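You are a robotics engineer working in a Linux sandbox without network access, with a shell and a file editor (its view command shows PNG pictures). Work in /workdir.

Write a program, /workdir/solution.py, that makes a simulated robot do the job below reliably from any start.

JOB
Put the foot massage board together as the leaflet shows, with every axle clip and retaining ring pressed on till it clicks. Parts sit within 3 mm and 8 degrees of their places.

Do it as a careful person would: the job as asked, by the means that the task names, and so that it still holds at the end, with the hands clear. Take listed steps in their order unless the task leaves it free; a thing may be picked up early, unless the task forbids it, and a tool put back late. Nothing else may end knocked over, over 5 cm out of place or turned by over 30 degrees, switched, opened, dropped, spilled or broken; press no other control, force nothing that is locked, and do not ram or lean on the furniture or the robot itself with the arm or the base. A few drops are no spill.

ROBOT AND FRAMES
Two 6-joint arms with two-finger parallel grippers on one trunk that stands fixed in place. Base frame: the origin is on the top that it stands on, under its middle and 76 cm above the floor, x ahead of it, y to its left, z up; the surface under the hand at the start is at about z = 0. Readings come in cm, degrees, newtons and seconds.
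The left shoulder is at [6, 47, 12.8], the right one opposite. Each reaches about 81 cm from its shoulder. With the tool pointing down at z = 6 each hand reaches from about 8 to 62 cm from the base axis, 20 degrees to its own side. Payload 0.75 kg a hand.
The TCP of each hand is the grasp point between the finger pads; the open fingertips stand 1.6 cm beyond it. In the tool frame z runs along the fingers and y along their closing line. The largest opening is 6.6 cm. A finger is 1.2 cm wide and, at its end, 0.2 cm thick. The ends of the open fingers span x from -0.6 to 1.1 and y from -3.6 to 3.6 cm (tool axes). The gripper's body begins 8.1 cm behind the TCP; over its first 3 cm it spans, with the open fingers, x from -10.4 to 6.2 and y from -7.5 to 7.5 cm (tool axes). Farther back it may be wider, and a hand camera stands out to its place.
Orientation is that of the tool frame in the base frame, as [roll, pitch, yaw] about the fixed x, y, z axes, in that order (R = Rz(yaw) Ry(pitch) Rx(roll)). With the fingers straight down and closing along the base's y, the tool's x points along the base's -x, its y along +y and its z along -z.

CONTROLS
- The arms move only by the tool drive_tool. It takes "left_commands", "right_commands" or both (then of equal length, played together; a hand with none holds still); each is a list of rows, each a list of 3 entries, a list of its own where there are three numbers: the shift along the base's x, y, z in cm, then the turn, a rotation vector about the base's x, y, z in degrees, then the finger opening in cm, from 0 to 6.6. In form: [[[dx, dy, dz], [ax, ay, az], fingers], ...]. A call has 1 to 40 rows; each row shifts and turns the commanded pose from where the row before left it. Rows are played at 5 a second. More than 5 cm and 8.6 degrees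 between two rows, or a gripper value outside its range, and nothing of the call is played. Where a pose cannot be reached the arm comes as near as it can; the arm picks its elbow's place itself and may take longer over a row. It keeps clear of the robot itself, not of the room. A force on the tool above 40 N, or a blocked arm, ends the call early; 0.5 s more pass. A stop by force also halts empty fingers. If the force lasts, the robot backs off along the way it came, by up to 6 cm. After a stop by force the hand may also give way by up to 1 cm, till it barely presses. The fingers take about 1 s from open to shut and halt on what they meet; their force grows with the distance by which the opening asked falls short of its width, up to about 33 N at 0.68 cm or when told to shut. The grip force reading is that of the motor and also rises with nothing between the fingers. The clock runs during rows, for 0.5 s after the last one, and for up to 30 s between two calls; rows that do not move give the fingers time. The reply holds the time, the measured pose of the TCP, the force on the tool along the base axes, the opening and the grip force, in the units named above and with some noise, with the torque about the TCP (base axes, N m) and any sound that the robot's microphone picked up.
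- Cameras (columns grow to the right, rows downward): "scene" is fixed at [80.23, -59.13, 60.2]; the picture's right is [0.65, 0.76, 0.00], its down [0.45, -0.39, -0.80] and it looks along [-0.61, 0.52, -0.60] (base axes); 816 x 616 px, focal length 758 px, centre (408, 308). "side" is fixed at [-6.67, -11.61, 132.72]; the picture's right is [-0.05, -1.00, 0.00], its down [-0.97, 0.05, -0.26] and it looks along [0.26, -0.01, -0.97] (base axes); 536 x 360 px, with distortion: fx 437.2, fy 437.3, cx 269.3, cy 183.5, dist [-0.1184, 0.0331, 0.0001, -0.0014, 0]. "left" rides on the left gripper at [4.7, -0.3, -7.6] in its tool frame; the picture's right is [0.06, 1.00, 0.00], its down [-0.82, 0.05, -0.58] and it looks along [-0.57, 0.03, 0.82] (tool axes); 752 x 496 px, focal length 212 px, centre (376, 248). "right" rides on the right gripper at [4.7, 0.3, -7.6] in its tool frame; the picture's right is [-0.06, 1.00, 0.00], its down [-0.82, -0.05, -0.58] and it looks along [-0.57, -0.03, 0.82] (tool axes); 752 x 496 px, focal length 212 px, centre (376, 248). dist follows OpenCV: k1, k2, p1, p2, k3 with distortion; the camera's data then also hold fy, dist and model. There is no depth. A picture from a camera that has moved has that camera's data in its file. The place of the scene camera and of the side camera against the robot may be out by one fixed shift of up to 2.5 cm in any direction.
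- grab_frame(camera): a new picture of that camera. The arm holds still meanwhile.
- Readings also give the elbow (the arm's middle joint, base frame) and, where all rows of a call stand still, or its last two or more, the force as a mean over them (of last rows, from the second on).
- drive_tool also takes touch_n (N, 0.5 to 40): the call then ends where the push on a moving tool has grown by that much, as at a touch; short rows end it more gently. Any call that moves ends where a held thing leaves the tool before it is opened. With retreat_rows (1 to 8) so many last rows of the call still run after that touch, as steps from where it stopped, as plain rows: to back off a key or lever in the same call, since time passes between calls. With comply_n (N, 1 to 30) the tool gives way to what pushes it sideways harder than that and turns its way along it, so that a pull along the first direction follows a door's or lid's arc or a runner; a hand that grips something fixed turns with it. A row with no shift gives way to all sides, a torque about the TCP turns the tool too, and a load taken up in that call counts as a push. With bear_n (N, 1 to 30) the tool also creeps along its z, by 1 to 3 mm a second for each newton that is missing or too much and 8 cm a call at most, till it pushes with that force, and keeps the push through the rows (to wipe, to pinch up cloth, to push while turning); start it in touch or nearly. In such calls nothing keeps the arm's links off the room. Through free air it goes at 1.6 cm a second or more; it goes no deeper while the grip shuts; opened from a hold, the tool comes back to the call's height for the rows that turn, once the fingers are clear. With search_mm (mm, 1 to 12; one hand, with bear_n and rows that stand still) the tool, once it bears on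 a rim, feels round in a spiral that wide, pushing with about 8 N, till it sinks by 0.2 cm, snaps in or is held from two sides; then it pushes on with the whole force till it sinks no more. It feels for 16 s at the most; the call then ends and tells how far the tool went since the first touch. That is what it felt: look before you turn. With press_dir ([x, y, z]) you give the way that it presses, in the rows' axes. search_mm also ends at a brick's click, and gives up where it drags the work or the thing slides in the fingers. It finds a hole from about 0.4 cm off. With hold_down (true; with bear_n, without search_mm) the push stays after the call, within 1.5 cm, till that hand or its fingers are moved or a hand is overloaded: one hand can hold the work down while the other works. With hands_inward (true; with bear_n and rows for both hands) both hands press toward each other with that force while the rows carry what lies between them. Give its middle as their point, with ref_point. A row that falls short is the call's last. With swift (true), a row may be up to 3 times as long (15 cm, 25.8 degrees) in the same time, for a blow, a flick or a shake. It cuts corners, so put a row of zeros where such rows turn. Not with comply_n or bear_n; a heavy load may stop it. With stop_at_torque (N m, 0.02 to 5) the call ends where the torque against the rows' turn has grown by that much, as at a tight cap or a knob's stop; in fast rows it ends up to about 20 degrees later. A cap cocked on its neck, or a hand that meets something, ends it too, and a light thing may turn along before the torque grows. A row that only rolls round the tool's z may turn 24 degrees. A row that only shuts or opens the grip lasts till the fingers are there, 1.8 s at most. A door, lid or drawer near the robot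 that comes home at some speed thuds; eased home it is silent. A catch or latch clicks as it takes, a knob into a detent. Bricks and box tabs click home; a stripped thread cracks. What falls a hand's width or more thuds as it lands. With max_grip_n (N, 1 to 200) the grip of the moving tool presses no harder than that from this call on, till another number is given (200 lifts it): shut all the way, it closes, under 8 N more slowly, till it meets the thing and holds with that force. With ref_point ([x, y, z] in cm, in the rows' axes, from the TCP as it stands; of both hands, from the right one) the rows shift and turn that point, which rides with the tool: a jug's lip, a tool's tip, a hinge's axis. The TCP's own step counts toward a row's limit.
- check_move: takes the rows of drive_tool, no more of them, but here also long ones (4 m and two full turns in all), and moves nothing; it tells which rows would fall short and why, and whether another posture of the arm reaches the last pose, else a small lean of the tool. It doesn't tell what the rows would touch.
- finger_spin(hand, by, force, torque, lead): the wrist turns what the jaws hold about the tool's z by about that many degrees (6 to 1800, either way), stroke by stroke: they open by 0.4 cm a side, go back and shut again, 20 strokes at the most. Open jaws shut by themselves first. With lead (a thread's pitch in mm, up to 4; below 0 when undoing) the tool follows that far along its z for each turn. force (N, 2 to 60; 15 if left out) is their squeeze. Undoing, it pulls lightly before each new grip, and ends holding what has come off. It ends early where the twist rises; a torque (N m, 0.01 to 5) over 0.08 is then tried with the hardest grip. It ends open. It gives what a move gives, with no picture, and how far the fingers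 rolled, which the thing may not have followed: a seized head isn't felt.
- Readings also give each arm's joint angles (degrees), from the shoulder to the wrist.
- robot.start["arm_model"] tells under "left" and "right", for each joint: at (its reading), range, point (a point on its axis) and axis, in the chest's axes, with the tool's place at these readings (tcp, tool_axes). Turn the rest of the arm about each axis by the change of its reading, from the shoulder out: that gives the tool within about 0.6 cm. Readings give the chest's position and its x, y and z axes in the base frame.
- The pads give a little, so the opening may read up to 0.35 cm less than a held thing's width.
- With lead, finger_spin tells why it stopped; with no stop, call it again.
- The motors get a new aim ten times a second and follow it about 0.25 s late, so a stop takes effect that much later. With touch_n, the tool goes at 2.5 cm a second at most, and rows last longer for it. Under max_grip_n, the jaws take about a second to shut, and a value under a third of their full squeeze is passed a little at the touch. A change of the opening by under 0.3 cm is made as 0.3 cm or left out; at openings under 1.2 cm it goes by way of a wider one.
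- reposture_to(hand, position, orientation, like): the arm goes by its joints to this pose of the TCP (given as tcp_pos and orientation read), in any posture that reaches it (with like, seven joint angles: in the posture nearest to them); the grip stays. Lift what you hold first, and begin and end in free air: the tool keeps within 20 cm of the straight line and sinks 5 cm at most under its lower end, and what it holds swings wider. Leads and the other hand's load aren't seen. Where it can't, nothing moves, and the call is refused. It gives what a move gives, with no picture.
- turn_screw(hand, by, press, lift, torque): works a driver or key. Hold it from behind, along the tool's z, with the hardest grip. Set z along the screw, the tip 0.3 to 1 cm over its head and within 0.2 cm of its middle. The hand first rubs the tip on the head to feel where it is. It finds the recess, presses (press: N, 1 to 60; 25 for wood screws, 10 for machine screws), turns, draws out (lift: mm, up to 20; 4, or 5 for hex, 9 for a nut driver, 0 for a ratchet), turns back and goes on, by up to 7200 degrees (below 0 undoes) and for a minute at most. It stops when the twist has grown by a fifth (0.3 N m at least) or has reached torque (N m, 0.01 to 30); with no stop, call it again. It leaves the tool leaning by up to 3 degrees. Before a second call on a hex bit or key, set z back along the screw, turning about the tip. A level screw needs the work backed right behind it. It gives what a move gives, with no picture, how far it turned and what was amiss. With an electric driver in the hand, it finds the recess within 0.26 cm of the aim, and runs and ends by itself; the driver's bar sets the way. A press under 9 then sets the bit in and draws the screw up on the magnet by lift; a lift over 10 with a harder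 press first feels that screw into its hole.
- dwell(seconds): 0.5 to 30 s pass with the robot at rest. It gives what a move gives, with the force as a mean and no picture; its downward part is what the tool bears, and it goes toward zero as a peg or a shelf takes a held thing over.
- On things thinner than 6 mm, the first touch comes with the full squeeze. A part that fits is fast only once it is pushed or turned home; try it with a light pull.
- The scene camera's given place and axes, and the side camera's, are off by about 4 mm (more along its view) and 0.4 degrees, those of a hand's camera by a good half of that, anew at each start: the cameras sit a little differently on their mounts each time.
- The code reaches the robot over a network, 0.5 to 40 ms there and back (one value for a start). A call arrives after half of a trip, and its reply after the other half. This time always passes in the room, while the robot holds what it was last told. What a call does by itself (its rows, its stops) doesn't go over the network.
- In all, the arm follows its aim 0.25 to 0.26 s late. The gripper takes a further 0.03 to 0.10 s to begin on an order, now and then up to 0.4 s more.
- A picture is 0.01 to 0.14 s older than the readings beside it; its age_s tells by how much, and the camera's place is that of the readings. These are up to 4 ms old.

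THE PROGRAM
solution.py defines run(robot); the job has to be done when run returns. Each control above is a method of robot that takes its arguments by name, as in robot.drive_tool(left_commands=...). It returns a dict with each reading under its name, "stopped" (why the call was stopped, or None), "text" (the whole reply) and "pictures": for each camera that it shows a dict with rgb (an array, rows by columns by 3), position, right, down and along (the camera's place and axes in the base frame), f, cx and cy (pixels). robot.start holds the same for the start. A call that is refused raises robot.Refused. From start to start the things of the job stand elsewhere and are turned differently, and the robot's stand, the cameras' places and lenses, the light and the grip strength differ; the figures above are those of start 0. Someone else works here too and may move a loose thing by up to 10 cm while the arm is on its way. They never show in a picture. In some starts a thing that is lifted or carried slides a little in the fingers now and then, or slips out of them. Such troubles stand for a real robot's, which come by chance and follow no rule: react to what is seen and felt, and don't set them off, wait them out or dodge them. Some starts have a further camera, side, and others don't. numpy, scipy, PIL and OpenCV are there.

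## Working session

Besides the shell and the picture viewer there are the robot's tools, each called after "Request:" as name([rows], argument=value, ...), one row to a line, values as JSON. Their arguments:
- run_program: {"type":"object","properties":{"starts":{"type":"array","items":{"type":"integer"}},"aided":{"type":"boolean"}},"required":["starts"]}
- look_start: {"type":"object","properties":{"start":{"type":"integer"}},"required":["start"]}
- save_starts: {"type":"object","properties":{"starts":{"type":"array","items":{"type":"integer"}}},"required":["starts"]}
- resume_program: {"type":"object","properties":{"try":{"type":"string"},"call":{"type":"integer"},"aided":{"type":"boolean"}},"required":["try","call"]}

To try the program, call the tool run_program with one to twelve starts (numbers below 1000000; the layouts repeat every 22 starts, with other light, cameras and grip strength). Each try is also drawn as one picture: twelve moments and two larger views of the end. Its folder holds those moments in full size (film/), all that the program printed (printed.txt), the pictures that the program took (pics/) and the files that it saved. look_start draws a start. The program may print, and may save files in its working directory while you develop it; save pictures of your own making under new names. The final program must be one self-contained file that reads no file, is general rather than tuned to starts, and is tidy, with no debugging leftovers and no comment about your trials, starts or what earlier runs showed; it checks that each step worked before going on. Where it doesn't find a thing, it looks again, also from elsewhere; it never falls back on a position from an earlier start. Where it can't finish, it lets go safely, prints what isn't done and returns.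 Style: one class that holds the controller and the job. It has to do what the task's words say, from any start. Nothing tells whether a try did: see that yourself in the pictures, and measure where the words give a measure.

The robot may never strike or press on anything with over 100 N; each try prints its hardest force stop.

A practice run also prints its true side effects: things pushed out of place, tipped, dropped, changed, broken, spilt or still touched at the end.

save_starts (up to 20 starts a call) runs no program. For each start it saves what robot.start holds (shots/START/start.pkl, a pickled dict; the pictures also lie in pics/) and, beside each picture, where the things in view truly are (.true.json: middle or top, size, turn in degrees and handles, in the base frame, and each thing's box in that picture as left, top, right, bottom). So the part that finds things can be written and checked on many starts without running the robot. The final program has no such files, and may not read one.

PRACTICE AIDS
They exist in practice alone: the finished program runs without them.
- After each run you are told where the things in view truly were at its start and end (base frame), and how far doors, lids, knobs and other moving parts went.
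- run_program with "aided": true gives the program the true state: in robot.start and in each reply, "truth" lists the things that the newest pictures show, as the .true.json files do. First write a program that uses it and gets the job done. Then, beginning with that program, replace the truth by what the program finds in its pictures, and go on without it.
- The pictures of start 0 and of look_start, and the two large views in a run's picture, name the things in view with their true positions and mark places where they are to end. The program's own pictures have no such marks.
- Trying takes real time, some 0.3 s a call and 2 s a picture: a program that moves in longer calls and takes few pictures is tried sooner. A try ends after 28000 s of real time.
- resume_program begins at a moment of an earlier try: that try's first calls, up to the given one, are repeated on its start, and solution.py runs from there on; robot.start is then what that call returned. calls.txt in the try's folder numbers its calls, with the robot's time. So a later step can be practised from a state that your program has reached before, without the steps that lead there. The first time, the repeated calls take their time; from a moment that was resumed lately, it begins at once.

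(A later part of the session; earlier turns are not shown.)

```bash
cd /workdir && cat src/a_geometry.py src/b_shapes.py
```

```text
"""Puts the foot massage board together: rollers, axle clips, balls, retaining rings.

Lengths are in cm, angles in radians, poses are 4 x 4 matrices. The hand cameras find
everything by fitting known outlines to picture edges. Views of the board also calibrate
each arm's joint offsets, so that what is seen and what is commanded agree.
"""
import re
from contextlib import suppress
from types import SimpleNamespace as Record

import cv2
import numpy as np
from scipy.spatial import ConvexHull
from scipy.spatial.transform import Rotation

DEG = np.pi / 180
X, Y, Z = np.eye(3)
inv = np.linalg.inv
norm = np.linalg.norm


# ---------------------------------------------------------------- poses and solids

def pose(shift=(0, 0, 0), turn=(0, 0, 0)):
    """The pose with this position and this rotation vector."""
    matrix = np.eye(4)
    matrix[:3, :3] = cv2.Rodrigues(np.array(turn, float))[0]
    matrix[:3, 3] = shift
    return matrix


def apply(matrix, points):
    return points @ np.swapaxes(matrix[..., :3, :3], -1, -2) + matrix[..., None, :3, 3]


def between(start, end):
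    """Shift and rotation vector, in the outer axes, that lead from one pose to another."""
    turn = Rotation.from_matrix(end[:3, :3] @ start[:3, :3].T).as_rotvec()
    return np.r_[end[:3, 3] - start[:3, 3], turn]


def moved(start, step):
    """A pose shifted, and turned about its own origin, in the outer axes."""
    end = pose(turn=step[3:] if len(step) > 3 else (0, 0, 0)) @ start
    end[:3, 3] = start[:3, 3] + step[:3]
    return end


def box(centre, size):
    return (np.array(list(np.ndindex(2, 2, 2))) - .5) * size + centre


def lathe(profile, centre=(0, 0), sides=40):
    """Corners of a body turned about z; the profile lists (radius, height)."""
    angle = np.arange(sides) * 2 * np.pi / sides
    return np.vstack([np.c_[centre[0] + r * np.cos(angle), centre[1] + r * np.sin(angle),
                            np.full(sides, z)] for r, z in profile])


def taper(*levels):
    """Corners of a finger section; a level is (z, least x, most x, least y, most y)."""
    return np.array([(x, y, z) for z, x0, x1, y0, y1 in levels
                     for x in (x0, x1) for y in (y0, y1)], float)


def solid(corners, *rims):
    """A convex body; one can look through it where all its rims overlap."""
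    return [corners, *rims]


def placed(solids, matrix):
    return [[apply(matrix, points) for points in body] for body in solids]


# ---------------------------------------------------------------- the arm

UPPER_ARM, FOREARM, HAND = np.array([5.955, 0, 30.]), 30., 19.98
JOINT_AXES = (Z, Y, Y, Z, Y, Z)
LINKS = (0 * Z, UPPER_ARM, FOREARM * Z, 0 * Z, 0 * Z, HAND * Z)
LOWEST = np.array([-170, -95, 33, -150, 12, -168]) * DEG
HIGHEST = np.array([170, 65, 168, 150, 121, 168]) * DEG
SAG = np.array([0, .6, .3, 0, 0, 0]) * DEG
STIFFNESS = np.array([200, 330, 330, 60, 105, 30]) * 100
STRETCH = 59.8
DOWN = pose(turn=np.pi * Y)


def forward(shoulder, joints):
    """The tool's pose at these joint angles, and each joint's (point, axis)."""
    tool, hinges = shoulder, []
    for axis, link, angle in zip(JOINT_AXES, LINKS, joints):
        hinges.append((tool[:3, 3], tool[:3, :3] @ axis))
        tool = tool @ pose(turn=axis * angle) @ pose(link)
    return tool, np.array(hinges)


def inverse(shoulder, tools, stretch=60.58):
    """Elbow-up joint angles for a stack of tool poses; too far ones are drawn in."""
    tools = inv(shoulder) @ tools
    x, y, z = np.moveaxis(tools[..., :3, 3] - HAND * tools[..., :3, 2], -1, 0)
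    waist, rise = np.arctan2(y, x), np.arctan2(np.hypot(x, y), z)
    upper = norm(UPPER_ARM)
    reach = np.clip(np.sqrt(x * x + y * y + z * z), 2, stretch)
    lift = rise - np.arccos((upper ** 2 + reach ** 2 - FOREARM ** 2) / (2 * upper * reach))
    lift -= np.arctan2(UPPER_ARM[0], UPPER_ARM[2])
    fore = rise + np.arccos((FOREARM ** 2 + reach ** 2 - upper ** 2) / (2 * FOREARM * reach))
    cw, sw, cf, sf = np.cos(waist), np.sin(waist), np.cos(fore), np.sin(fore)
    axes = np.array([[cw * cf, sw * cf, -sf], [-sw, cw, 0 * cw], [cw * sf, sw * sf, cf]])
    wrist = np.moveaxis(axes, (0, 1), (-2, -1)) @ tools[..., :3, :3]
    return np.stack([waist, lift, fore - lift,
                     np.arctan2(wrist[..., 1, 2], wrist[..., 0, 2]),
                     np.arccos(np.clip(wrist[..., 2, 2], -1, 1)),
                     np.arctan2(wrist[..., 2, 1], -wrist[..., 2, 0])], -1)


def play(joints):
    """How far each joint trails its command; the shoulder's friction grows with its load."""
    out = UPPER_ARM[2] * np.sin(joints[1] + .2) + FOREARM * np.sin(joints[1] + joints[2])
    return np.array([.14, .38 + .015 * out, .42, .16, .3, .17]) * DEG


# ---------------------------------------------------------------- the hand

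WIDEST = 6.6
FINGERTIP = taper((1.55, -.21, .775, 0, .17), (-2, -.81, 1.5, 0, 1.675))
FINGER = [taper((1.6, -.25, .8, 0, .25), (-4.5, -1.5, 2., 0, 2.7)),
          taper((-4.3, -1.5, 2., 0, 2.7), (-5.1, -2.5, 2.9, 0, 2.7), (-8, -2.5, 2.9, 0, 2.7))]


BODY = [box((0, 0, -9.6), (6, 15.8, 3.8)), box((-6.7, 0, -11.5), (8.4, 6, 3.6)),
        box((4.6, 0, -8.6), (4.2, 2.2, 3.2)), box((0, 0, -16), (7, 8, 10))]
POLE = [solid(lathe([(r, 0), (r, top)])) for r, top in ((5.7, 5), (4.8, 30))]
PEDESTAL = [solid(lathe([(9.8, 0), (9.8, 19)]))]
PAD_X, PAD_GIVE, FINGER_END = .15, .04, 1.55
GRIP_ROOM = .9
PRESS_LEANS = (0, 10, -10, 20, -20, 30, -30)


def fingers(sections, gap):
    return [solid((corners + gap / 2 * Y) * (1, side, 1)) for corners in sections
            for side in (1, -1)]


def hand_points(*gaps):
    """Points all over the hand, densest at the fingertips, for testing its clearance."""
    def lattice(corners, *shares):
        corners = corners.reshape(2, 2, 2, 3)
        weights = [np.c_[1 - share, share] for share in shares]
        return np.einsum("ai,bj,ck,ijkl->abcl", *weights, corners).reshape(-1, 3)

    def even(count):
        return np.linspace(0, 1, count)

    finger = np.vstack([lattice(FINGER[0], even(7) ** 1.7, even(3), even(2)),
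                        lattice(FINGER[1][4:], even(2), even(3), even(2))])
    finger = np.vstack([finger + gap / 2 * Y for gap in gaps])
    body = [lattice(corners, *(even(int(size / 3) + 2) for size in np.ptp(corners, axis=0)))
            for corners in BODY]
    return np.vstack([finger, finger * (1, -1, 1), *body])


# ---------------------------------------------------------------- the board and its parts

PLATE_TOP = 2.
RIBBED_X, FLUTED_X, FORK_Y = -10., -3.5, 5.4
LARGE_CUPS, SMALL_CUPS = ((3.6, 3.7), (10.2, -3.7)), ((3.6, -3.7), (10.2, 3.7))


def fork(x, y):
    prongs = [box((x + side * .7725, y, 3.315), (.625, 1.39, 2.63)) for side in (1, -1)]
    return [solid(corners) for corners in prongs + [box((x, y, 2.845), (2.17, 1.39, 1.69))]]


def cup(centre, radius, step):
    rims = [lathe([(radius - .695, z)], centre) for z in (PLATE_TOP, step + .56)]
    return [solid(lathe([(r, PLATE_TOP), (r, z)], centre), *rims)
            for r, z in ((radius, step), (radius - .39, step + .56))]


FITTINGS = sum([fork(x, y) for x in (RIBBED_X, FLUTED_X) for y in (FORK_Y, -FORK_Y)]
               + [cup(centre, 2.55, 2.92) for centre in LARGE_CUPS]
               + [cup(centre, 2.15, 2.52) for centre in SMALL_CUPS], [])
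PLATE = [solid(np.vstack([lathe([(1.97, .19), (1.97, 1.89)], (x, y), 24)
                          for x in (11.975, -11.975) for y in (5.775, -5.775)]))]
BOARD = [("dark", FITTINGS), ("grey", PLATE)]


def turns(axis, degrees):
    return np.array([pose(turn=angle * DEG * axis) for angle in degrees])


def combined(first, second):
    return (first[:, None] @ second).reshape(-1, 4, 4)


def grasps(leans, depth, closing=X):
    """Tool poses in a part's frame: jaws along closing, leant about that line."""
    start = pose(turn=np.cross(Y, closing) * np.pi / 2) @ DOWN
    return start @ turns(Y, leans) @ pose((-PAD_X, 0, -depth))


def roller(name, colour, x):
    body = placed([solid(lathe([(1.85, -4.5), (1.85, 4.5)]))], pose(turn=np.pi / 2 * X))
    axle = [solid(box((0, 0, 0), (.7, 12, .7)))]
    return Record(name=name, colour=colour, solids=body + axle, looks=body, core=3.5, radius=5.4,
                  seats=[pose((x, 0, 4.1))], entry=2.7, slant=0., drop=0., clicks=False,
                  twins=combined(turns(Z, (0, 180)), turns(Y, range(0, 360, 10))),
                  grasps=grasps((0, 15, -15), .6), widths=[3.7] * 3,
                  rests=[pose(1.85 * Z)], yaws=[range(0, 180, 10)], tips=1.)


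def ball(name, radius, cups):
    def mirrored_room(eye):
        normals = lathe([(1, 0)]) + eye / norm(eye)
        return [solid(radius * normals / norm(normals, axis=1, keepdims=True))]

    sphere = lathe([(radius * np.cos(a), radius * np.sin(a)) for a in np.linspace(-1.5, 1.5, 9)], sides=16)
    leans = np.concatenate([turns(X, (0, 15, -15, 30, -30)), turns(Y, (15, -15))])
    return Record(name=name, colour="steel", solids=[solid(sphere)], looks=mirrored_room,
                  core=.7 * radius, radius=radius,
                  seats=[pose((*centre, PLATE_TOP + radius)) for centre in cups], entry=1.2,
                  slant=0., drop=.6, clicks=False, twins=combined(turns(Z, range(0, 360, 15)), leans),
                  grasps=grasps((0,), .8), widths=[2 * radius],
                  rests=[pose(radius * Z)], yaws=[(0,)], tips=0.)


def ring(name, colour, radius, height, hole, cups, step):
    top, leans = height / 2, range(0, 360, 10)
    body = [solid(lathe([(radius, -top), (radius, top - .3), (radius - .3, top)]),
                  lathe([(hole, top)]), lathe([(hole, top - .4)]), lathe([(radius - .35, -top)]))]
    return Record(name=name, colour=colour, solids=body, looks=body, core=radius, radius=radius,
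                  seats=[pose((*centre, step + top)) for centre in cups], entry=.9, slant=0.,
                  drop=0., clicks=True, press_gap=2 * hole + .25,
                  presses=pose(top * Z) @ grasps(PRESS_LEANS, FINGER_END),
                  twins=turns(Z, range(0, 360, 15)), grasps=grasps(leans, 1.95 - top),
                  widths=[2 * radius] * len(leans),
                  rests=[pose(top * Z), pose(radius * Z, np.pi / 2 * X), pose(top * Z, np.pi * X)],
                  yaws=[(0,), range(0, 360, 15), (0,)], tips=10.)


def clip():
    legs = [box((side * 1.335, 0, 0), (.43, 1.4, 1.66)) for side in (1, -1)]
    body = [solid(corners) for corners in legs + [box((0, 0, .63), (3.1, 1.4, .4))]]
    leans, half = range(0, 360, 10), range(0, 180, 15)
    return Record(name="axle clip", colour="red", solids=body, looks=body, core=1.4, radius=1.9,
                  seats=[pose((x, y, 4.37)) for x in (RIBBED_X, FLUTED_X) for y in (FORK_Y, -FORK_Y)],
                  entry=1.4, slant=.17, drop=0., clicks=True, press_gap=0., twins=turns(Z, (0, 180)),
                  presses=combined(pose(.83 * Z) @ turns(X, PRESS_LEANS), grasps(PRESS_LEANS, FINGER_END, Y)),
                  grasps=np.concatenate([grasps(leans[:1], 1.05), grasps(leans[1:], 1.25),
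                                         grasps(leans, 1.25, Y)]),
                  widths=[3.1] * len(leans) + [1.4] * len(leans),
                  rests=[pose(.83 * Z), pose(.7 * Z, np.pi / 2 * X), pose(.83 * Z, np.pi * X),
                         pose(1.55 * Z, np.pi / 2 * Y)],
                  yaws=[half, range(0, 360, 15), half, range(0, 360, 15)], tips=1.)


# The kinds of parts in the leaflet's order. looks: what shows of one in a picture; seats: their
# places on the board; entry: how far above its seat a part is lined up; twins: turns that leave
# it alike; rests and yaws: the ways it can lie; tips: by how many degrees it may lie aslant.
KINDS = [roller("ribbed roller", "blue", RIBBED_X), roller("fluted roller", "dark", FLUTED_X),
         clip(), ball("large steel ball", 1.8, LARGE_CUPS), ball("small steel ball", 1.4, SMALL_CUPS),
         ring("large retaining ring", "orange", 2.57, 1.9, 1.7, LARGE_CUPS, 2.92),
         ring("small retaining ring", "green", 2.17, 1.7, 1.33, SMALL_CUPS, 2.52)]

# Colours are judged on logarithms, counted from the table's. A test takes red minus green, blue
# minus green and green, and gives margins that must all be positive. Across an edge the tone,
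# a weighted sum of red, green and blue, drops by at least the contrast.
COLOURS = dict(
    dark=Record(test=lambda r, b, g: [-g - .55, b - r - .05], tone=(-.33, -.34, -.33), contrast=.4),
    grey=Record(test=lambda r, b, g: [b - r - .25], tone=(-1, 0, 1), contrast=.12),
    steel=Record(test=lambda r, b, g: [b - r - .14, r + .4, .25 - r], tone=(-1, 0, 1), contrast=.12),
    red=Record(test=lambda r, b, g: [r - .38, b + .12], tone=(1, -1, 0), contrast=.25),
    orange=Record(test=lambda r, b, g: [r - .28, -b - .1], tone=(1, 0, -1), contrast=.25),
    green=Record(test=lambda r, b, g: [-r - .3, .1 - b], tone=(-1, 1, 0), contrast=.25),
    blue=Record(test=lambda r, b, g: [b - r - .7], tone=(-1, 0, 1), contrast=.25),
    glint=Record(test=lambda r, b, g: [g - .3, b - r - .14]),
    wood=Record(test=lambda r, b, g: [.11 - b + r, .22 - abs(r), g + 1.2]),
    tray=Record(test=lambda r, b, g: [r - b - .09]))
EDGE_NOISE = .6
REGRASP = 4.
ATTEMPTS = 10
SWEEPS = (31, 24, 38)
TOUCH, PUSH_IN_GRIP, PUSH_WITH_TIPS = 14, 28, 36
TRAY_TOP = .9
CLUTTER_TOP, LEAFLET_SLOPE = 17, 66 * DEG
ROBOT_FRONT, WORK_FRONT = 18., 41.
MAP_CORNER, MAP_EXTENT = np.array([-8., -76.]), np.array([80, 152])
```

```bash
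cd /workdir && cat src/f_class.py
```

```text
class Assembly:
    """The controller and the job."""

    def __init__(self, robot):
        self.robot = robot
        self.arms = [self.new_arm(name) for name in ("left", "right")]
        self.boards, self.sightings, self.misfit = [], [], 0.
        self.loose, self.mounted = [], []
        self.ground = np.full(MAP_SIZE, CLUTTER_TOP, np.float32)
        self.doubtful, self.clicked, self.setbacks = False, False, 0
        self.random = np.random.default_rng(0)

    def new_arm(self, name):
        """An arm's state. Its errors: six joint offsets, camera shift and turn, stand's lean."""
        start = self.robot.start
        shoulder = np.add(start["chest position"], start["arm_model"][name]["point"][1])
        arm = Record(name=name, shoulder=shoulder, side=np.sign(shoulder[1]), lag=np.zeros(6),
                     opening=WIDEST, held=None, parked=False, wood=None,
                     errors=np.zeros(14), usual=np.zeros(14),
                     doubt=np.r_[1.5 * DEG, [3 * DEG] * 5, .2, .2, .3, [.3 * DEG] * 5])
        self.read(arm, start)
        arm.mount = inv(self.tool(arm)) @ camera_pose(start["pictures"][name])
        return arm

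    # ------------------------------------------------------------ moving

    @staticmethod
    def read(arm, reply):
        turn = Rotation.from_euler("xyz", reply[arm.name + "_orientation"], degrees=True)
        arm.joints = inverse(pose(arm.shoulder), pose(reply[arm.name + "_tcp_pos"], turn.as_rotvec()))
        arm.gap, arm.force = reply[arm.name + "_finger_gap"], reply[arm.name + "_contact_force"]

    def call(self, control, **arguments):
        """Uses one of the robot's controls and listens for a click meanwhile."""
        try:
            reply = getattr(self.robot, control)(**arguments)
        except self.robot.Refused as refusal:
            raise InterruptedError(str(refusal)) from refusal
        self.clicked |= re.search(r"heard:.*(snap|click)", reply["text"]) is not None
        return reply

    @staticmethod
    def stand(arm):
        return pose(arm.shoulder, (*arm.errors[12:], 0))

    def posture(self, arm, joints):
        """Where the tool and the joints truly are at these readings."""
        return forward(self.stand(arm), joints + arm.errors[:6])

    def tool(self, arm):
        return self.posture(arm, arm.joints)[0]

    def levers(self, arm):
        """How far the tool moves, along x, y and z, for a turn of each joint."""
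        tool, hinges = self.posture(arm, arm.joints)
        return np.cross(hinges[:, 1], tool[:3, 3] - hinges[:, 0]).T

    def solve(self, arm, tools):
        """The joint readings at which the tool truly has these poses, or comes nearest."""
        joints = inverse(self.stand(arm), tools, STRETCH) - arm.errors[:6]
        return np.clip(joints, LOWEST - 3 * DEG, HIGHEST + DEG)

    def reaches(self, arm, tools):
        joints = inverse(self.stand(arm), tools) - arm.errors[:6]
        return ((joints > LOWEST) & (joints < HIGHEST)).all(-1)

    def command(self, arm, aims, rest):
        """Plays rows through these commanded joint angles; raises InterruptedError at a stop."""
        aim, rows = arm.joints + arm.lag, []
        for stop in aims:
            step = between(*(forward(np.eye(4), joints - SAG)[0] for joints in (aim, stop)))
            pieces = int(max(norm(step[:3]) / 4.8, norm(step[3:]) / (8.4 * DEG))) + 1
            step, aim = step / pieces, stop
            rows += [[step[:3].tolist(), (step[3:] / DEG).tolist(), arm.opening]] * pieces
        rows += [[[0, 0, 0], [0, 0, 0], arm.opening]] * rest
        for first in range(0, len(rows), 40):
            reply = self.call("drive_tool", **{arm.name + "_commands": rows[first:first + 40]})
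            self.read(arm, reply)
            if reply["stopped"]:
                arm.lag = np.zeros(6)
                raise InterruptedError(reply["stopped"])
        arm.lag = aim - arm.joints

    def drive(self, arm, path, rest=1):
        """Follows a path of joint readings, one a row, leading each joint by its friction."""
        before, last, lag, way, aims = arm.joints, arm.joints, arm.lag, np.zeros(6), []
        for joints in path:
            turning = abs(joints - last) > .04 * DEG
            way = np.where(turning, np.sign(joints - last), way)
            lag = np.where(turning, way * play(joints), lag)
            if not aims and abs(lag - arm.lag).max() > DEG:
                aims.append(last + lag)
            aims.append(joints + lag)
            last = joints
        self.command(arm, aims, rest)
        followed, limit = (abs(arm.joints - before) > .3 * DEG) & (way != 0), play(arm.joints)
        arm.lag = np.where(followed, way * limit, np.clip(arm.lag, -limit, limit))

    def line(self, arm, goal):
        """Moves the tool straight to a pose, by about a centimetre a row."""
        start = self.tool(arm)
        step = between(start, goal)
        count = int(max(norm(step[:3]), norm(step[3:]) * 20)) + 1
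        tools = np.array([moved(start, step * share) for share in np.arange(1, count + 1) / count])
        self.drive(arm, self.solve(arm, tools))

    def nudge(self, arm, goal, onward=(0, 0, 0)):
        """One short step: the big joints make up what is missing to the goal, and all go onward."""
        levers = self.levers(arm)[:, :3]
        miss = goal[:3, 3] - self.tool(arm)[:3, 3]
        step = np.linalg.solve(levers.T @ levers + np.eye(3), levers.T @ miss)
        here, there = self.solve(arm, np.array([goal, moved(goal, onward)]))
        self.drive(arm, [arm.joints + np.r_[step, 0, 0, 0] + there - here])

    def settle(self, arm, goal, within):
        """Brings the tool to within that many cm sideways of a pose, and about to its height."""
        miss = between(self.tool(arm), goal)
        if norm(miss[:3]) > .6 or norm(miss[3:]) > 1.2 * DEG:
            self.line(arm, goal)
        for _ in range(6):
            miss = (self.tool(arm) - goal)[:3, 3]
            if arm.force[2] > TOUCH:
                raise InterruptedError("the hand met something on its way down")
            if norm(miss[:2]) < within and abs(miss[2]) < .4:
                break
            self.nudge(arm, moved(goal, np.clip(miss[2] - .1, -.25, .2) * Z))

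    def lower(self, arm, goal, way=Z):
        """Comes down to a pose against this direction in short steps, until there or in touch.

        Gives the distance that is left.
        """
        left = (self.tool(arm) - goal)[:3, 3] @ way
        for _ in range(int(left / .4) + 6):
            if left < .08 or self.clicked or arm.force[2] > TOUCH:
                break
            self.nudge(arm, moved(goal, left * way), -min(left, .4) * way)
            left = (self.tool(arm) - goal)[:3, 3] @ way
        return left

    def press(self, arm, hardest):
        """Pushes straight down, harder step by step, until a click; then eases off."""
        start = self.tool(arm)[2, 3]
        for _ in range(18):
            if self.clicked or arm.force[2] > hardest or start - self.tool(arm)[2, 3] > 1.5:
                break
            self.command(arm, [arm.joints + arm.lag - 3.5 * self.levers(arm)[2] / STIFFNESS], 1)
        self.command(arm, [arm.joints], 1)

    def grip(self, arm, opening):
        """Opens or shuts the fingers and waits for them."""
        rest = 3 + int(abs(arm.gap - opening) * .8)
        arm.opening = float(np.clip(opening, 0, WIDEST))
        self.command(arm, [], rest)

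    def back_out(self, arm, distance=5.):
        tool = self.tool(arm)
        self.line(arm, moved(tool, way_out(tool) * distance))

    def outer_points(self, arm):
        """Points on the hand and on what it holds, in the tool's frame."""
        held = [apply(arm.held.grip, corners_of(arm.held.kind))] if arm.held else []
        return np.vstack([hand_points(arm.gap, max(arm.gap, arm.opening)), *held])

    def swing(self, arm, goal):
        """Moves the tool up, across and down to a pose, as low as is safe."""
        def tools_at(path):
            return np.array([self.posture(arm, joints)[0] for joints in path])

        ends, points, heights = np.array([self.tool(arm), goal]), self.outer_points(arm), self.terrain().wide
        for height in range(6, 30, 2):
            raised = ends.copy()
            raised[:, 2, 3] = np.maximum(ends[:, 2, 3], height)
            across = tools_at(np.linspace(*self.solve(arm, raised), 40))
            across[:, 2, 3] = np.maximum(across[:, 2, 3], height)
            if headroom(apply(tools_at(self.solve(arm, across)), points), heights).min() > 1.5:
                break
        tools = np.concatenate([np.linspace(ends[0], raised[0], 5), across, np.linspace(raised[1], ends[1], 5)])
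        steps = np.array([between(a, b) for a, b in zip(tools, tools[1:])])
        length = np.r_[0, np.cumsum(np.maximum(norm(steps[:, :3], axis=1), norm(steps[:, 3:], axis=1) * 28))]
        count = int(length[-1] / 2.5) + 3
        speed = np.minimum(np.minimum(np.arange(count), np.arange(count)[::-1]) + 1, 3)
        stops = length[-1] * np.cumsum(speed) / speed.sum()
        path = [np.interp(stops, length, column) for column in self.solve(arm, tools).T]
        self.drive(arm, np.transpose(path), rest=2)

    def park(self, arm):
        if not arm.parked:
            self.swing(arm, pose(arm.shoulder + (22, 0, 14)) @ DOWN)
            arm.parked = True

    def travel(self, arm, goal):
        """Moves the tool to a pose, with the other arm out of the way."""
        self.park(self.arms[arm is self.arms[0]])
        arm.parked = False
        self.swing(arm, goal)

    # ------------------------------------------------------------ seeing the board

    def camera(self, arm, joints):
        tool, hinges = self.posture(arm, joints)
        return tool @ arm.mount @ pose(arm.errors[6:9], arm.errors[9:12]), hinges

    def photograph(self, arm):
        """Takes a picture with the arm's camera and masks its own fingers."""
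        view = develop(self.call("grab_frame", camera=arm.name)["pictures"][arm.name])
        view.arm, view.joints, view.gap = arm, arm.joints, arm.gap
        self.update(view)
        return view

    def update(self, view):
        """Places a view by the arm's latest calibration."""
        view.camera = self.camera(view.arm, view.joints)[0]
        view.tool = self.posture(view.arm, view.joints)[0]
        view.hidden = covered(unmasked(view), [(fingers(FINGER, view.gap), view.tool)]).hidden

    def viewpoint(self, arm, target, distance, turn=0., lean=0.):
        """A safe tool pose in reach whose camera looks at the target from about that far."""
        out, points, heights = target - arm.shoulder, self.outer_points(arm), self.terrain().wide
        for distance in distance + np.arange(0, 15, 3):
            for tilt in np.arange(lean, 70 * DEG, 5 * DEG):
                tool = (pose(turn=np.arctan2(out[1], out[0]) * Z) @ pose(turn=(np.pi - tilt) * Y)
                        @ pose(turn=turn * Z))
                tool[:3, 3] = target - tool[:3, :3] @ (arm.mount[:3, 3] + distance * (Z - .14 * X))
                if self.reaches(arm, tool) and headroom(apply(tool, points), heights) > 3:
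                    return tool
        return None

    def look(self, arm, *aim):
        """A view of a target, in a list that is empty if there is no safe place for it."""
        tool = self.viewpoint(arm, *aim)
        if tool is None:
            return []
        self.travel(arm, tool)
        return [self.photograph(arm)]

    def find_mount(self, arm, views):
        """Measures from the open fingertips' outline how the camera sits on the hand."""
        camera = inv(views[0].tool) @ views[0].camera
        views = [Record(**{**vars(view), "camera": camera}) for view in views]
        for view in views:
            view.hidden = 1 - paint(view, fingers([box((0, .5, .6), (3, 3, 3))], view.gap), np.eye(4))
        gap = np.mean([view.gap for view in views])
        found = fit(views, [("dark", fingers([FINGERTIP], gap))], np.eye(4), camera,
                    (.3, .3, .4, 1e-3, 1e-3, 1e-3), (12, 8, 5, 3, 2), halo=.03)
        if found.score > .5:
            arm.usual[6:9] = arm.errors[6:9] = arm.errors[6:9] - found.change[:3]
            arm.doubt[6:9] = (.03, .03, .05)

    @property
    def board(self):
        x, y, yaw = self.boards[-1]
        return pose((x, y, 0), yaw * Z)

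    def on_board(self, colour=None):
        """The (solids, pose) of the mounted parts, or of those of one colour."""
        return [(kind.solids, self.board @ kind.seats[number]) for kind, number in self.mounted
                if colour in (None, kind.colour)]

    def over_board(self, point):
        return (abs(apply(inv(self.board), point)[0, :2]) < (14, 8)).all()

    def calibrate(self, sightings, boards):
        """The arms' errors and board places that explain these sightings best, and the misfit."""
        arms = [Record(**vars(arm)) for arm in self.arms]
        state = np.r_[arms[0].errors, arms[1].errors, np.ravel(boards)]
        usual = np.r_[arms[0].usual, arms[1].usual, np.ravel(boards)]
        prior = np.r_[arms[0].doubt, arms[1].doubt, np.full(state.size - 28, 100.)] ** -2
        for _ in range(6):
            arms[0].errors, arms[1].errors = state[:14], state[14:28]
            normal, pull = np.diag(prior), prior * (usual - state)
            misfit = (prior * (usual - state) ** 2).sum()
            for seen in sightings:
                camera, hinges = self.camera(arms[seen.arm], seen.joints)
                own, place = 14 * seen.arm, 28 + 3 * seen.board
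                x, y, yaw = state[place:place + 3]
                miss = between(np.eye(4), seen.matrix @ inv(pose((x, y, 0), yaw * Z)) @ camera)
                points = np.vstack([hinges[:, 0], hinges[:2, 0], (x, y, 0)])
                axes = np.vstack([hinges[:, 1], X, Y, Z])
                twists = np.hstack([np.cross(axes, camera[:3, 3] - points) @ camera[:3, :3],
                                    axes @ camera[:3, :3]]).T
                slope = np.zeros((6, state.size))
                slope[:, own:own + 14] = np.hstack([twists[:, :6], np.eye(6), twists[:, 6:8]])
                slope[:3, place:place + 2], slope[:, place + 2] = -camera[:2, :3].T, -twists[:, 8]
                square = miss @ seen.weight @ miss
                weighted = slope.T @ seen.weight / np.sqrt(1 + square / 20)
                normal, pull = normal + weighted @ slope, pull - weighted @ miss
                misfit += 40 * (np.sqrt(1 + square / 20) - 1)
            step = np.linalg.solve(normal, pull)
            state = state + step
            if step @ pull < .3:
                break
        return state, misfit

    def learn(self, view, found):
        """Adds a sighting of the board, which may have been moved; false if it cannot be right."""
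        wobble = np.diag(np.r_[[.06] * 3, [.12 * DEG] * 3] ** 2)
        weight = inv(inv(found.information + 1e-3 * np.eye(6)) + wobble)
        place = (*found.pose[:2, 3], np.arctan2(found.pose[1, 0], found.pose[0, 0]))
        matrix = inv(view.camera) @ found.pose
        for boards, allowed in [(self.boards, 14)] * bool(self.boards) + [(self.boards + [place], 35)]:
            seen = Record(arm=int(view.arm is self.arms[1]), joints=view.joints, matrix=matrix,
                          weight=weight, board=len(boards) - 1)
            state, misfit = self.calibrate(self.sightings + [seen], boards)
            if misfit - self.misfit < allowed:
                self.arms[0].errors, self.arms[1].errors = state[:14], state[14:28]
                self.boards, self.misfit = list(state[28:].reshape(-1, 3)), misfit
                self.sightings.append(seen)
                self.update(view)
                view.board = view.camera @ matrix
                return True
        return False

    def see_board(self, view, search=False):
        """Finds the board where it is expected or, with search, anywhere in the picture."""
        def found_at(seen, guess, shift, reaches, least):
            found = fit([seen], BOARD, guess, seen.camera, [shift] * 3 + [2 * shift * DEG] * 3, reaches, 3.)
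            return found.score > .62 and found.edges > least and self.learn(view, found)

        self.update(view)
        held, far = view.arm.held, (16, 12, 8, 5, 3, 2, 2)
        bare = covered(view, [(held.kind.solids, view.tool @ held.grip)] if held else [])
        if self.boards:
            seen = covered(bare, self.on_board())
            if found_at(seen, self.board, .3, (6, 4, 2, 2), 60) or found_at(seen, self.board, 1., far, 120):
                return True
        if not search:
            return False
        ahead = view.camera[:3, 3] + view.camera[:3, :3] @ (0, -.3, 1) * (view.camera[2, 3] - PLATE_TOP)
        poses = [pose((*ahead[:2], 0), yaw * Z) for yaw in np.arange(0, 360, 10) * DEG]
        for _, guess in match([bare], BOARD, poses, np.r_[ahead[:2], PLATE_TOP], 18, 30, .4, 1.2)[:4]:
            parts = [(kind.solids, guess @ kind.seats[number]) for kind, number in self.mounted]
            if found_at(covered(bare, parts), guess, 3., far, 120):
                return True
        return False

    def study_board(self, arm):
        """Views of the board from several sides, which calibrate the arm."""
        views = []
        for along, distance, turn, lean in ((0, 30, 0, 0), (0, 24, 70, 0), (0, 22, -70, 0),
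                                            (0, 20, 0, 25), (6, 18, 0, 0), (-6, 18, 0, 0)):
            target = apply(self.board, np.array([along, 0, PLATE_TOP]))[0]
            for view in self.look(arm, target, distance, turn * DEG, lean * DEG):
                self.see_board(view, search=True)
                views.append(view)
        return views

    # ------------------------------------------------------------ seeing the table

    def sweep(self, arm, x):
        """Views from above along a line over the arm's side of the table, the innermost first."""
        views = []
        for stop in [(21, 40), (21, 49)] + [(x, y) for y in range(51, -4, -9)]:
            target = np.r_[stop, PLATE_TOP] * (1, arm.side, 1)
            out = target - arm.shoulder
            views += self.look(arm, target, 30, np.arctan2(out[1], out[0]) + arm.side * np.pi / 2)
        return views[::-1]

    def overview(self, x):
        """Sweeps with both arms and finds the board in the views."""
        views = []
        for arm in self.arms:
            own, seen = self.sweep(arm, x), False
            if arm.wood is None:
                arm.wood = wood_colour(own)
                self.find_mount(arm, own)
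            for number, view in enumerate(own):
                seen |= self.see_board(view, search=not seen and number < 4)
            views += own
        return views

    def map_table(self, views):
        for view in views:
            self.update(view)
        things = [(part.kind.solids, part.pose) for part in self.loose]
        self.ground = map_ground(views, things + self.on_board() + [(FITTINGS + PLATE, self.board)])
        raise_map(self.ground, POLE, np.eye(4))
        for arm in self.arms:
            raise_map(self.ground, PEDESTAL, pose(arm.shoulder * (1, 1, 0)))

    def missing(self, kind):
        """How many parts of a kind are neither mounted, held nor known to lie somewhere."""
        known = ([own for own, _ in self.mounted] + [part.kind for part in self.loose]
                 + [arm.held.kind for arm in self.arms if arm.held])
        return len(kind.seats) - sum(own is kind for own in known)

    def take_stock(self, views):
        """Finds the loose parts in these views and maps all else as obstacles."""
        for view in views:
            self.update(view)
        self.loose, finds = [], []
        for kind in filter(self.missing, KINDS):
            alike = self.on_board(kind.colour) + [(FITTINGS, self.board)] * (kind.colour in ("dark", "steel"))
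            masked = [covered(view, alike) for view in views]
            for point in blobs(masked, kind, TRAY_TOP)[:self.missing(kind) + 5]:
                if not self.over_board(point):
                    finds.append(identify(masked, kind, point, (0, TRAY_TOP), kind.tips))
            for point in list(filter(self.over_board, blobs(masked, kind, PLATE_TOP + 1.2)))[:2]:
                finds.append(identify(masked, kind, point, PLATE_TOP + np.arange(4) * .8, 12.))
        for part in sorted(finds, key=lambda part: -part.score):
            if part.score > .25 and self.missing(part.kind) and all(
                    norm(part.pose[:3, 3] - other.pose[:3, 3]) > 1.5 for other in self.loose):
                self.loose.append(part)
        self.map_table(views)
        self.doubtful = False

    def survey(self):
        """Calibrates both arms on the board and takes stock; true if there were views enough."""
        self.boards, self.sightings, self.misfit = [], [], 0.
        views = self.overview(SWEEPS[self.setbacks % len(SWEEPS)])
        if not self.boards:
            raise InterruptedError("the board was not found")
        self.map_table(views)
        self.take_stock(views + self.study_board(self.arms[0]) + self.study_board(self.arms[1]))
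        return len(self.sightings) > 2 * len(self.boards) + 8

    def look_again(self):
        """Takes stock anew, from more places as long as parts are missing."""
        views = []
        for x in SWEEPS:
            views += self.overview(x)
            self.take_stock(views)
            if not any(map(self.missing, KINDS)):
                break

    def see_held(self, view):
        """Measures how the part sits in the fingers, which let it slide and turn between them."""
        held, colour = view.arm.held, view.arm.held.kind.colour
        if colour == "steel":
            return
        if colour != "dark":
            view = covered(unmasked(view), self.on_board("steel"), 1)
        jaws = np.array([(-9, -1, -9), (9, 1, 9)]) * (1, view.gap / 2 + PAD_GIVE, 1) + held.grip[1, 3] * Y
        looks = [[points.clip(*jaws) for points in body] for body in placed(held.kind.looks, held.grip)]
        found = fit([view], [(colour, looks)], view.tool, view.tool @ pose(held.grip[:3, 3]),
                    (.3, .05, .25, 2 * DEG, 8 * DEG, 2 * DEG), (10, 7, 4, 3, 2, 2), halo=.2)
        if found.score > .45:
            held.grip = inv(view.tool) @ found.pose @ held.grip

    def see_seated(self, view, kind, seat):
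        """Whether the view shows a part of this kind sitting in this seat."""
        place = (view.board if self.see_board(view) else self.board) @ seat
        if kind.colour == "steel":
            return (signs(view, "glint")[paint(view, kind.looks, place) > 0] > 0).sum() >= 3
        found = refit([view], kind, place, .2, 3.)
        return found.score > .4 and norm(found.change[:3]) < .4 and norm(found.change[3:5]) < 8 * DEG
```

```bash
cd /workdir && cat src/g_plan.py src/h_job.py
```

```text
    # ------------------------------------------------------------ planning

    def terrain(self, without=None):
        """The heights of everything, widened by a tight, a roomy and a wide margin."""
        heights = self.ground.copy()
        for part in self.loose:
            if part is not without:
                raise_map(heights, part.kind.solids, part.pose)
        heights = grown(heights, .2 / CELL)
        for solids, place in self.on_board() + [(FITTINGS + PLATE, self.board)] if self.boards else []:
            raise_map(heights, solids, place)
        return Record(tight=heights, roomy=grown(heights, .4 / CELL), wide=grown(heights, 1.4 / CELL))

    def rate(self, arm, tools, width, terrain):
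        """What each tool pose costs with jaws opened for this width; infinite if it cannot be."""
        costs = np.full(tools.shape[:-2], np.inf)
        usable = tools[..., 2, 2] < -np.cos(53 * DEG)
        for lift in (0, 4):
            usable[usable] = self.reaches(arm, pose(lift * Z) @ tools[usable])
        tools = tools[usable]
        points = apply(tools, hand_points(width, width + GRIP_ROOM))
        joints = self.solve(arm, tools) / DEG
        cost = ((np.arccos(np.clip(-tools[:, 2, 2], -1, 1)) / (25 * DEG)) ** 2
                + 1.5 * (headroom(points, terrain.roomy) < .1)
                + .4 * (joints[:, 5] / 120) ** 4 + (40 / joints[:, 2]) ** 4
                + self.random.uniform(0, .7 * self.setbacks, len(tools)))
        clear = headroom(points, terrain.tight) > .1 - .1 * min(self.setbacks, 3)
        costs[usable] = np.where(clear, cost, np.inf)
        return costs

    def options(self, kind, place, terrain):
        """The cost and tool pose of each grasp on a part at this place, by arm and grasp."""
        tools = place @ kind.twins @ kind.grasps[:, None]
        costs = np.empty((2, *tools.shape[:2]))
        for number, arm in enumerate(self.arms):
            for width in set(kind.widths):
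                same = np.equal(kind.widths, width)
                costs[number, same] = self.rate(arm, tools[same], width, terrain)
        return costs.min(2), tools[np.arange(len(tools)), costs.argmin(2)]

    def free_places(self, kind, terrain):
        """Poses in which a part can be laid on the bare table, at spots handy for both arms."""
        room = cv2.distanceTransform(np.uint8(terrain.tight < .05), cv2.DIST_L2, 5) * CELL
        points = grid(2.).reshape(-1, 3)
        points = points[(abs(points[:, :2] - (28, 0)) < (18, 45)).all(1) & (room[cells(points)] > 3.5)]
        tools = np.tile(turns(Z, range(0, 360, 45)) @ DOWN, (len(points), 1, 1, 1))
        tools[..., :3, 3] = points[:, None] + 2 * Z
        costs = sum(np.minimum(self.rate(arm, tools, 3., terrain), 4).mean(1) for arm in self.arms)
        costs, places = costs - .3 * np.minimum(room[cells(points)], 7), []
        for _ in range(min(4, len(points))):
            spot = points[costs.argmin()]
            costs[norm(points - spot, axis=1) < 7] += 9
            places += [pose(spot, yaw * DEG * Z) @ rest
                       for rest, yaws in zip(kind.rests, kind.yaws) for yaw in yaws]
        return [place for place in places
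                if terrain.roomy[cells(apply(place, corners_of(kind)))].max() < .05]

    def prospects(self, kind, seat, terrain, detour):
        """Places to put a part, the seat first, and what it costs to mount it from each;
        also that cost for a part in hand, by arm and grasp. A detour lets it be gripped anew."""
        places = [pose(kind.drop * Z) @ self.board @ seat]
        places += self.free_places(kind, terrain) if detour else []
        costs = np.array([self.options(kind, place, terrain)[0] for place in places])
        values = np.r_[0, np.full(len(places) - 1, np.inf)]
        for _ in range(4):
            onward = (costs + values[:, None, None]).min(0)
            values[1:] = REGRASP + (costs[1:] + onward).min((1, 2))
        return Record(places=np.array(places), values=values, onward=onward)

    def plan_pick(self, kind, seat):
        """The best part, arm and grasp for this seat, or None; parts astray on the board first."""
        best, parts = Record(cost=np.inf), [part for part in self.loose if part.kind is kind]
        for detour in (False, True):
            for part in [part for part in parts if self.over_board(part.pose[:3, 3])] or parts:
                terrain = self.terrain(part)
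                costs, tools = self.options(kind, part.pose, terrain)
                if costs.min() + detour * REGRASP < best.cost:
                    costs = costs + self.prospects(kind, seat, terrain, detour).onward
                    number, grasp = np.unravel_index(costs.argmin(), costs.shape)
                    if costs.min() < best.cost:
                        best = Record(cost=costs.min(), part=part, arm=self.arms[number],
                                      tool=tools[number, grasp], grasp=grasp)
        return best if np.isfinite(best.cost) else None

    def plan_put(self, arm, seat, aside):
        """Where the held part goes next, as which twin, and whether that is the seat; or None."""
        held, terrain, best = arm.held, self.terrain(), Record(cost=np.inf)
        slid = between(held.meant, held.grip)
        grip = held.meant if norm(slid[:3]) < .6 and norm(slid[3:]) < 6 * DEG else held.grip
        for detour in (False, True):
            if best.cost > REGRASP:
                outlook = self.prospects(held.kind, seat, terrain, detour)
                places = outlook.places[:, None] @ held.kind.twins
                costs = self.rate(arm, places @ inv(grip), held.width, terrain)
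                costs += np.minimum(outlook.values, 50)[:, None]
                costs[0] += np.inf if aside else 0
                number, twin = np.unravel_index(costs.argmin(), costs.shape)
                best = Record(cost=costs.min(), place=outlook.places[number], seated=number == 0,
                              twin=held.kind.twins[twin])
        return best if np.isfinite(best.cost) else None

    # ------------------------------------------------------------ handling the parts

    def check_grip(self, arm):
        """Raises InterruptedError, with the hand empty and open, unless it still holds its part."""
        if not -.55 < arm.gap - arm.held.width < .3:
            name, arm.held, self.doubtful = arm.held.kind.name, None, True
            self.grip(arm, arm.gap + GRIP_ROOM)
            raise InterruptedError(f"the {name} is not in the fingers")

    def pick(self, plan):
        """Takes a loose part after a close look at it."""
        arm, part, kind = plan.arm, plan.part, plan.part.kind
        width, meant = kind.widths[plan.grasp], inv(kind.grasps[plan.grasp])
        self.grip(arm, WIDEST)
        self.travel(arm, moved(plan.tool, way_out(plan.tool) * 5))
        view = self.photograph(arm)
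        self.see_board(view)
        found = refit([view], kind, part.pose, .6, part.tilt)
        if found.score < .4 or norm(found.change[:3]) > 1.3:
            raise InterruptedError(f"the {kind.name} is not where it was")
        tool = found.pose @ inv(part.pose) @ plan.tool
        arm.opening = min(WIDEST, width + GRIP_ROOM)
        self.settle(arm, moved(tool, way_out(tool) * 2.4), .12)
        if self.lower(arm, tool, way_out(tool)) > .35:
            raise InterruptedError(f"the fingers did not get down round the {kind.name}")
        self.loose = [other for other in self.loose if other is not part]
        arm.held = Record(kind=kind, grip=meant, meant=meant, width=width, tries=0)
        self.grip(arm, 0)
        arm.held.grip = inv(self.tool(arm)) @ tool @ meant
        arm.held.grip[1, 3] = 0
        self.check_grip(arm)
        self.back_out(arm)
        self.check_grip(arm)
        self.see_held(self.photograph(arm))

    def let_go(self, arm):
        """Opens the fingers and takes them up and away."""
        arm.held = None
        self.grip(arm, arm.gap + GRIP_ROOM)
        self.back_out(arm)
        self.grip(arm, WIDEST)

    def lay_down(self, arm, plan):
        """Sets the held part down on the table."""
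        held, place = arm.held, plan.place @ plan.twin
        self.travel(arm, pose(3.5 * Z) @ place @ inv(held.grip))
        self.check_grip(arm)
        self.see_held(self.photograph(arm))
        tool = place @ inv(held.grip)
        self.settle(arm, pose(1.2 * Z) @ tool, .15)
        if self.lower(arm, pose(-.1 * Z) @ tool) > .8:
            raise InterruptedError(f"the {held.kind.name} did not get down to the table")
        lying = moved(plan.place, (self.tool(arm) @ held.grip - place)[:3, 3] * (1, 1, 0))
        self.loose.append(Record(kind=held.kind, pose=lying, tilt=held.kind.tips))
        self.let_go(arm)

    def insert(self, arm, seat):
        """Lines the held part up over its seat, lowers it, presses it home and lets it go."""
        held, kind = arm.held, arm.held.kind
        held.tries += 1
        tool = self.board @ seat @ inv(held.grip)
        way = Z + kind.slant * np.sign(seat[1, 3]) * self.board[:3, 1]
        self.travel(arm, moved(tool, (kind.entry + 2.8) * way))
        for lift, within in ((kind.entry + .6, .15), (kind.entry, .07)):
            self.check_grip(arm)
            view = self.photograph(arm)
            if not self.see_board(view):
                self.find_board(arm)
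                raise InterruptedError("the board is not where it was")
            self.see_held(view)
            before, tool = tool, view.board @ seat @ inv(held.grip)
            if norm((tool - before)[:3, 3]) > 1.5:
                raise InterruptedError(f"the {kind.name} is not over its seat")
            self.settle(arm, moved(tool, lift * way), within)
        if self.lower(arm, moved(tool, kind.drop * Z), way / norm(way)) > .6 and not self.clicked:
            raise InterruptedError(f"the {kind.name} did not go down into its seat")
        if kind.clicks:
            self.press(arm, PUSH_IN_GRIP)
        self.let_go(arm)

    def find_board(self, arm):
        """Looks for the board from above, round where it was."""
        middle = self.board[:3, 3] + PLATE_TOP * Z
        return any(self.see_board(view, search=True) for shift in (0 * X, 8 * Y, -8 * Y, -8 * X, 8 * X)
                   for view in self.look(arm, middle + shift, 28))

    def press_home(self, kind, seat):
        """Presses with the fingertips on a part that sits loosely on its seat."""
        tips, terrain = combined(seat @ kind.twins, kind.presses), self.terrain()
        costs = np.array([self.rate(arm, pose(.3 * Z) @ self.board @ tips, kind.press_gap, terrain)
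                          for arm in self.arms])
        if np.isinf(costs.min()):
            raise InterruptedError(f"the {kind.name} is out of reach")
        number, best = np.unravel_index(costs.argmin(), costs.shape)
        arm = self.arms[number]
        self.travel(arm, pose(4 * Z) @ self.board @ tips[best])
        view = self.photograph(arm)
        if not self.see_board(view):
            raise InterruptedError("the board is not where it was")
        tool = view.board @ tips[best]
        self.grip(arm, kind.press_gap)
        self.settle(arm, pose(1.2 * Z) @ tool, .07)
        self.lower(arm, tool)
        self.press(arm, PUSH_WITH_TIPS)
        self.back_out(arm)
        self.grip(arm, WIDEST)

    def recover(self):
        """Takes the hands up after a step that went wrong, but never a part that has clicked on."""
        self.setbacks += 1
        for arm in self.arms:
            if arm.held and self.clicked:
                arm.held = None
            with suppress(InterruptedError):
                if not arm.parked:
                    self.grip(arm, 0 if arm.held else arm.gap + GRIP_ROOM)
                    self.back_out(arm, 4)
            with suppress(InterruptedError):
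                if arm.held:
                    self.check_grip(arm)
        self.doubtful |= not self.holder() and not self.clicked

    def holder(self):
        return next((arm for arm in self.arms if arm.held), None)

    # ------------------------------------------------------------ the job

    def advance(self, kind, seat):
        """Takes the next step towards filling a seat; true once it is filled."""
        if self.clicked:
            return True
        if not self.holder():
            if self.doubtful or not any(part.kind is kind for part in self.loose):
                self.look_again()
            plan = self.plan_pick(kind, seat)
            if plan is None:
                raise InterruptedError(f"no {kind.name} is in sight and in reach")
            self.pick(plan)
        arm = self.holder()
        plan = self.plan_put(arm, seat, aside=arm.held.tries >= 3) or self.plan_put(arm, seat, False)
        if plan is None:
            raise InterruptedError(f"there is no way to put the {kind.name} down")
        if not plan.seated:
            self.lay_down(arm, plan)
            return False
        self.insert(arm, seat @ plan.twin)
        if not self.clicked and not self.see_seated(self.photograph(arm), kind, seat):
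            raise InterruptedError(f"the {kind.name} does not sit in its seat")
        for _ in range(3):
            if kind.clicks and not self.clicked:
                self.press_home(kind, seat)
        if kind.clicks and not self.clicked:
            raise InterruptedError(f"the {kind.name} did not click")
        return True

    def withdraw(self):
        """Sets down what is still held and parks both arms."""
        arm = self.holder()
        plan = arm and self.setbacks < 2 and self.plan_put(arm, arm.held.kind.seats[0], aside=True)
        if plan:
            self.lay_down(arm, plan)
        elif arm:
            self.lower(arm, moved(self.tool(arm), -self.tool(arm)[2, 3] * Z))
            self.let_go(arm)
        for arm in self.arms:
            self.park(arm)
        return True

    def persist(self, step, *arguments):
        """Repeats a step until it reports success; gives the reason if it never does."""
        self.setbacks, self.clicked, reason = 0, False, "it took too many attempts"
        for _ in range(ATTEMPTS):
            try:
                if step(*arguments):
                    return None
            except InterruptedError as error:
                reason = str(error)
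                self.recover()
        return reason

    def run(self):
        steps = [(kind, number) for kind in KINDS for number in range(len(kind.seats))]
        reason = None if self.boards else self.persist(self.survey)
        for kind, number in steps[len(self.mounted):]:
            reason = reason or self.persist(self.advance, kind, kind.seats[number])
            if not reason:
                self.mounted.append((kind, number))
        self.persist(self.withdraw)
        if reason:
            print(f"Not done ({reason}):", ", ".join(kind.name for kind, _ in steps[len(self.mounted):]))


def run(robot):
    Assembly(robot).run()
```

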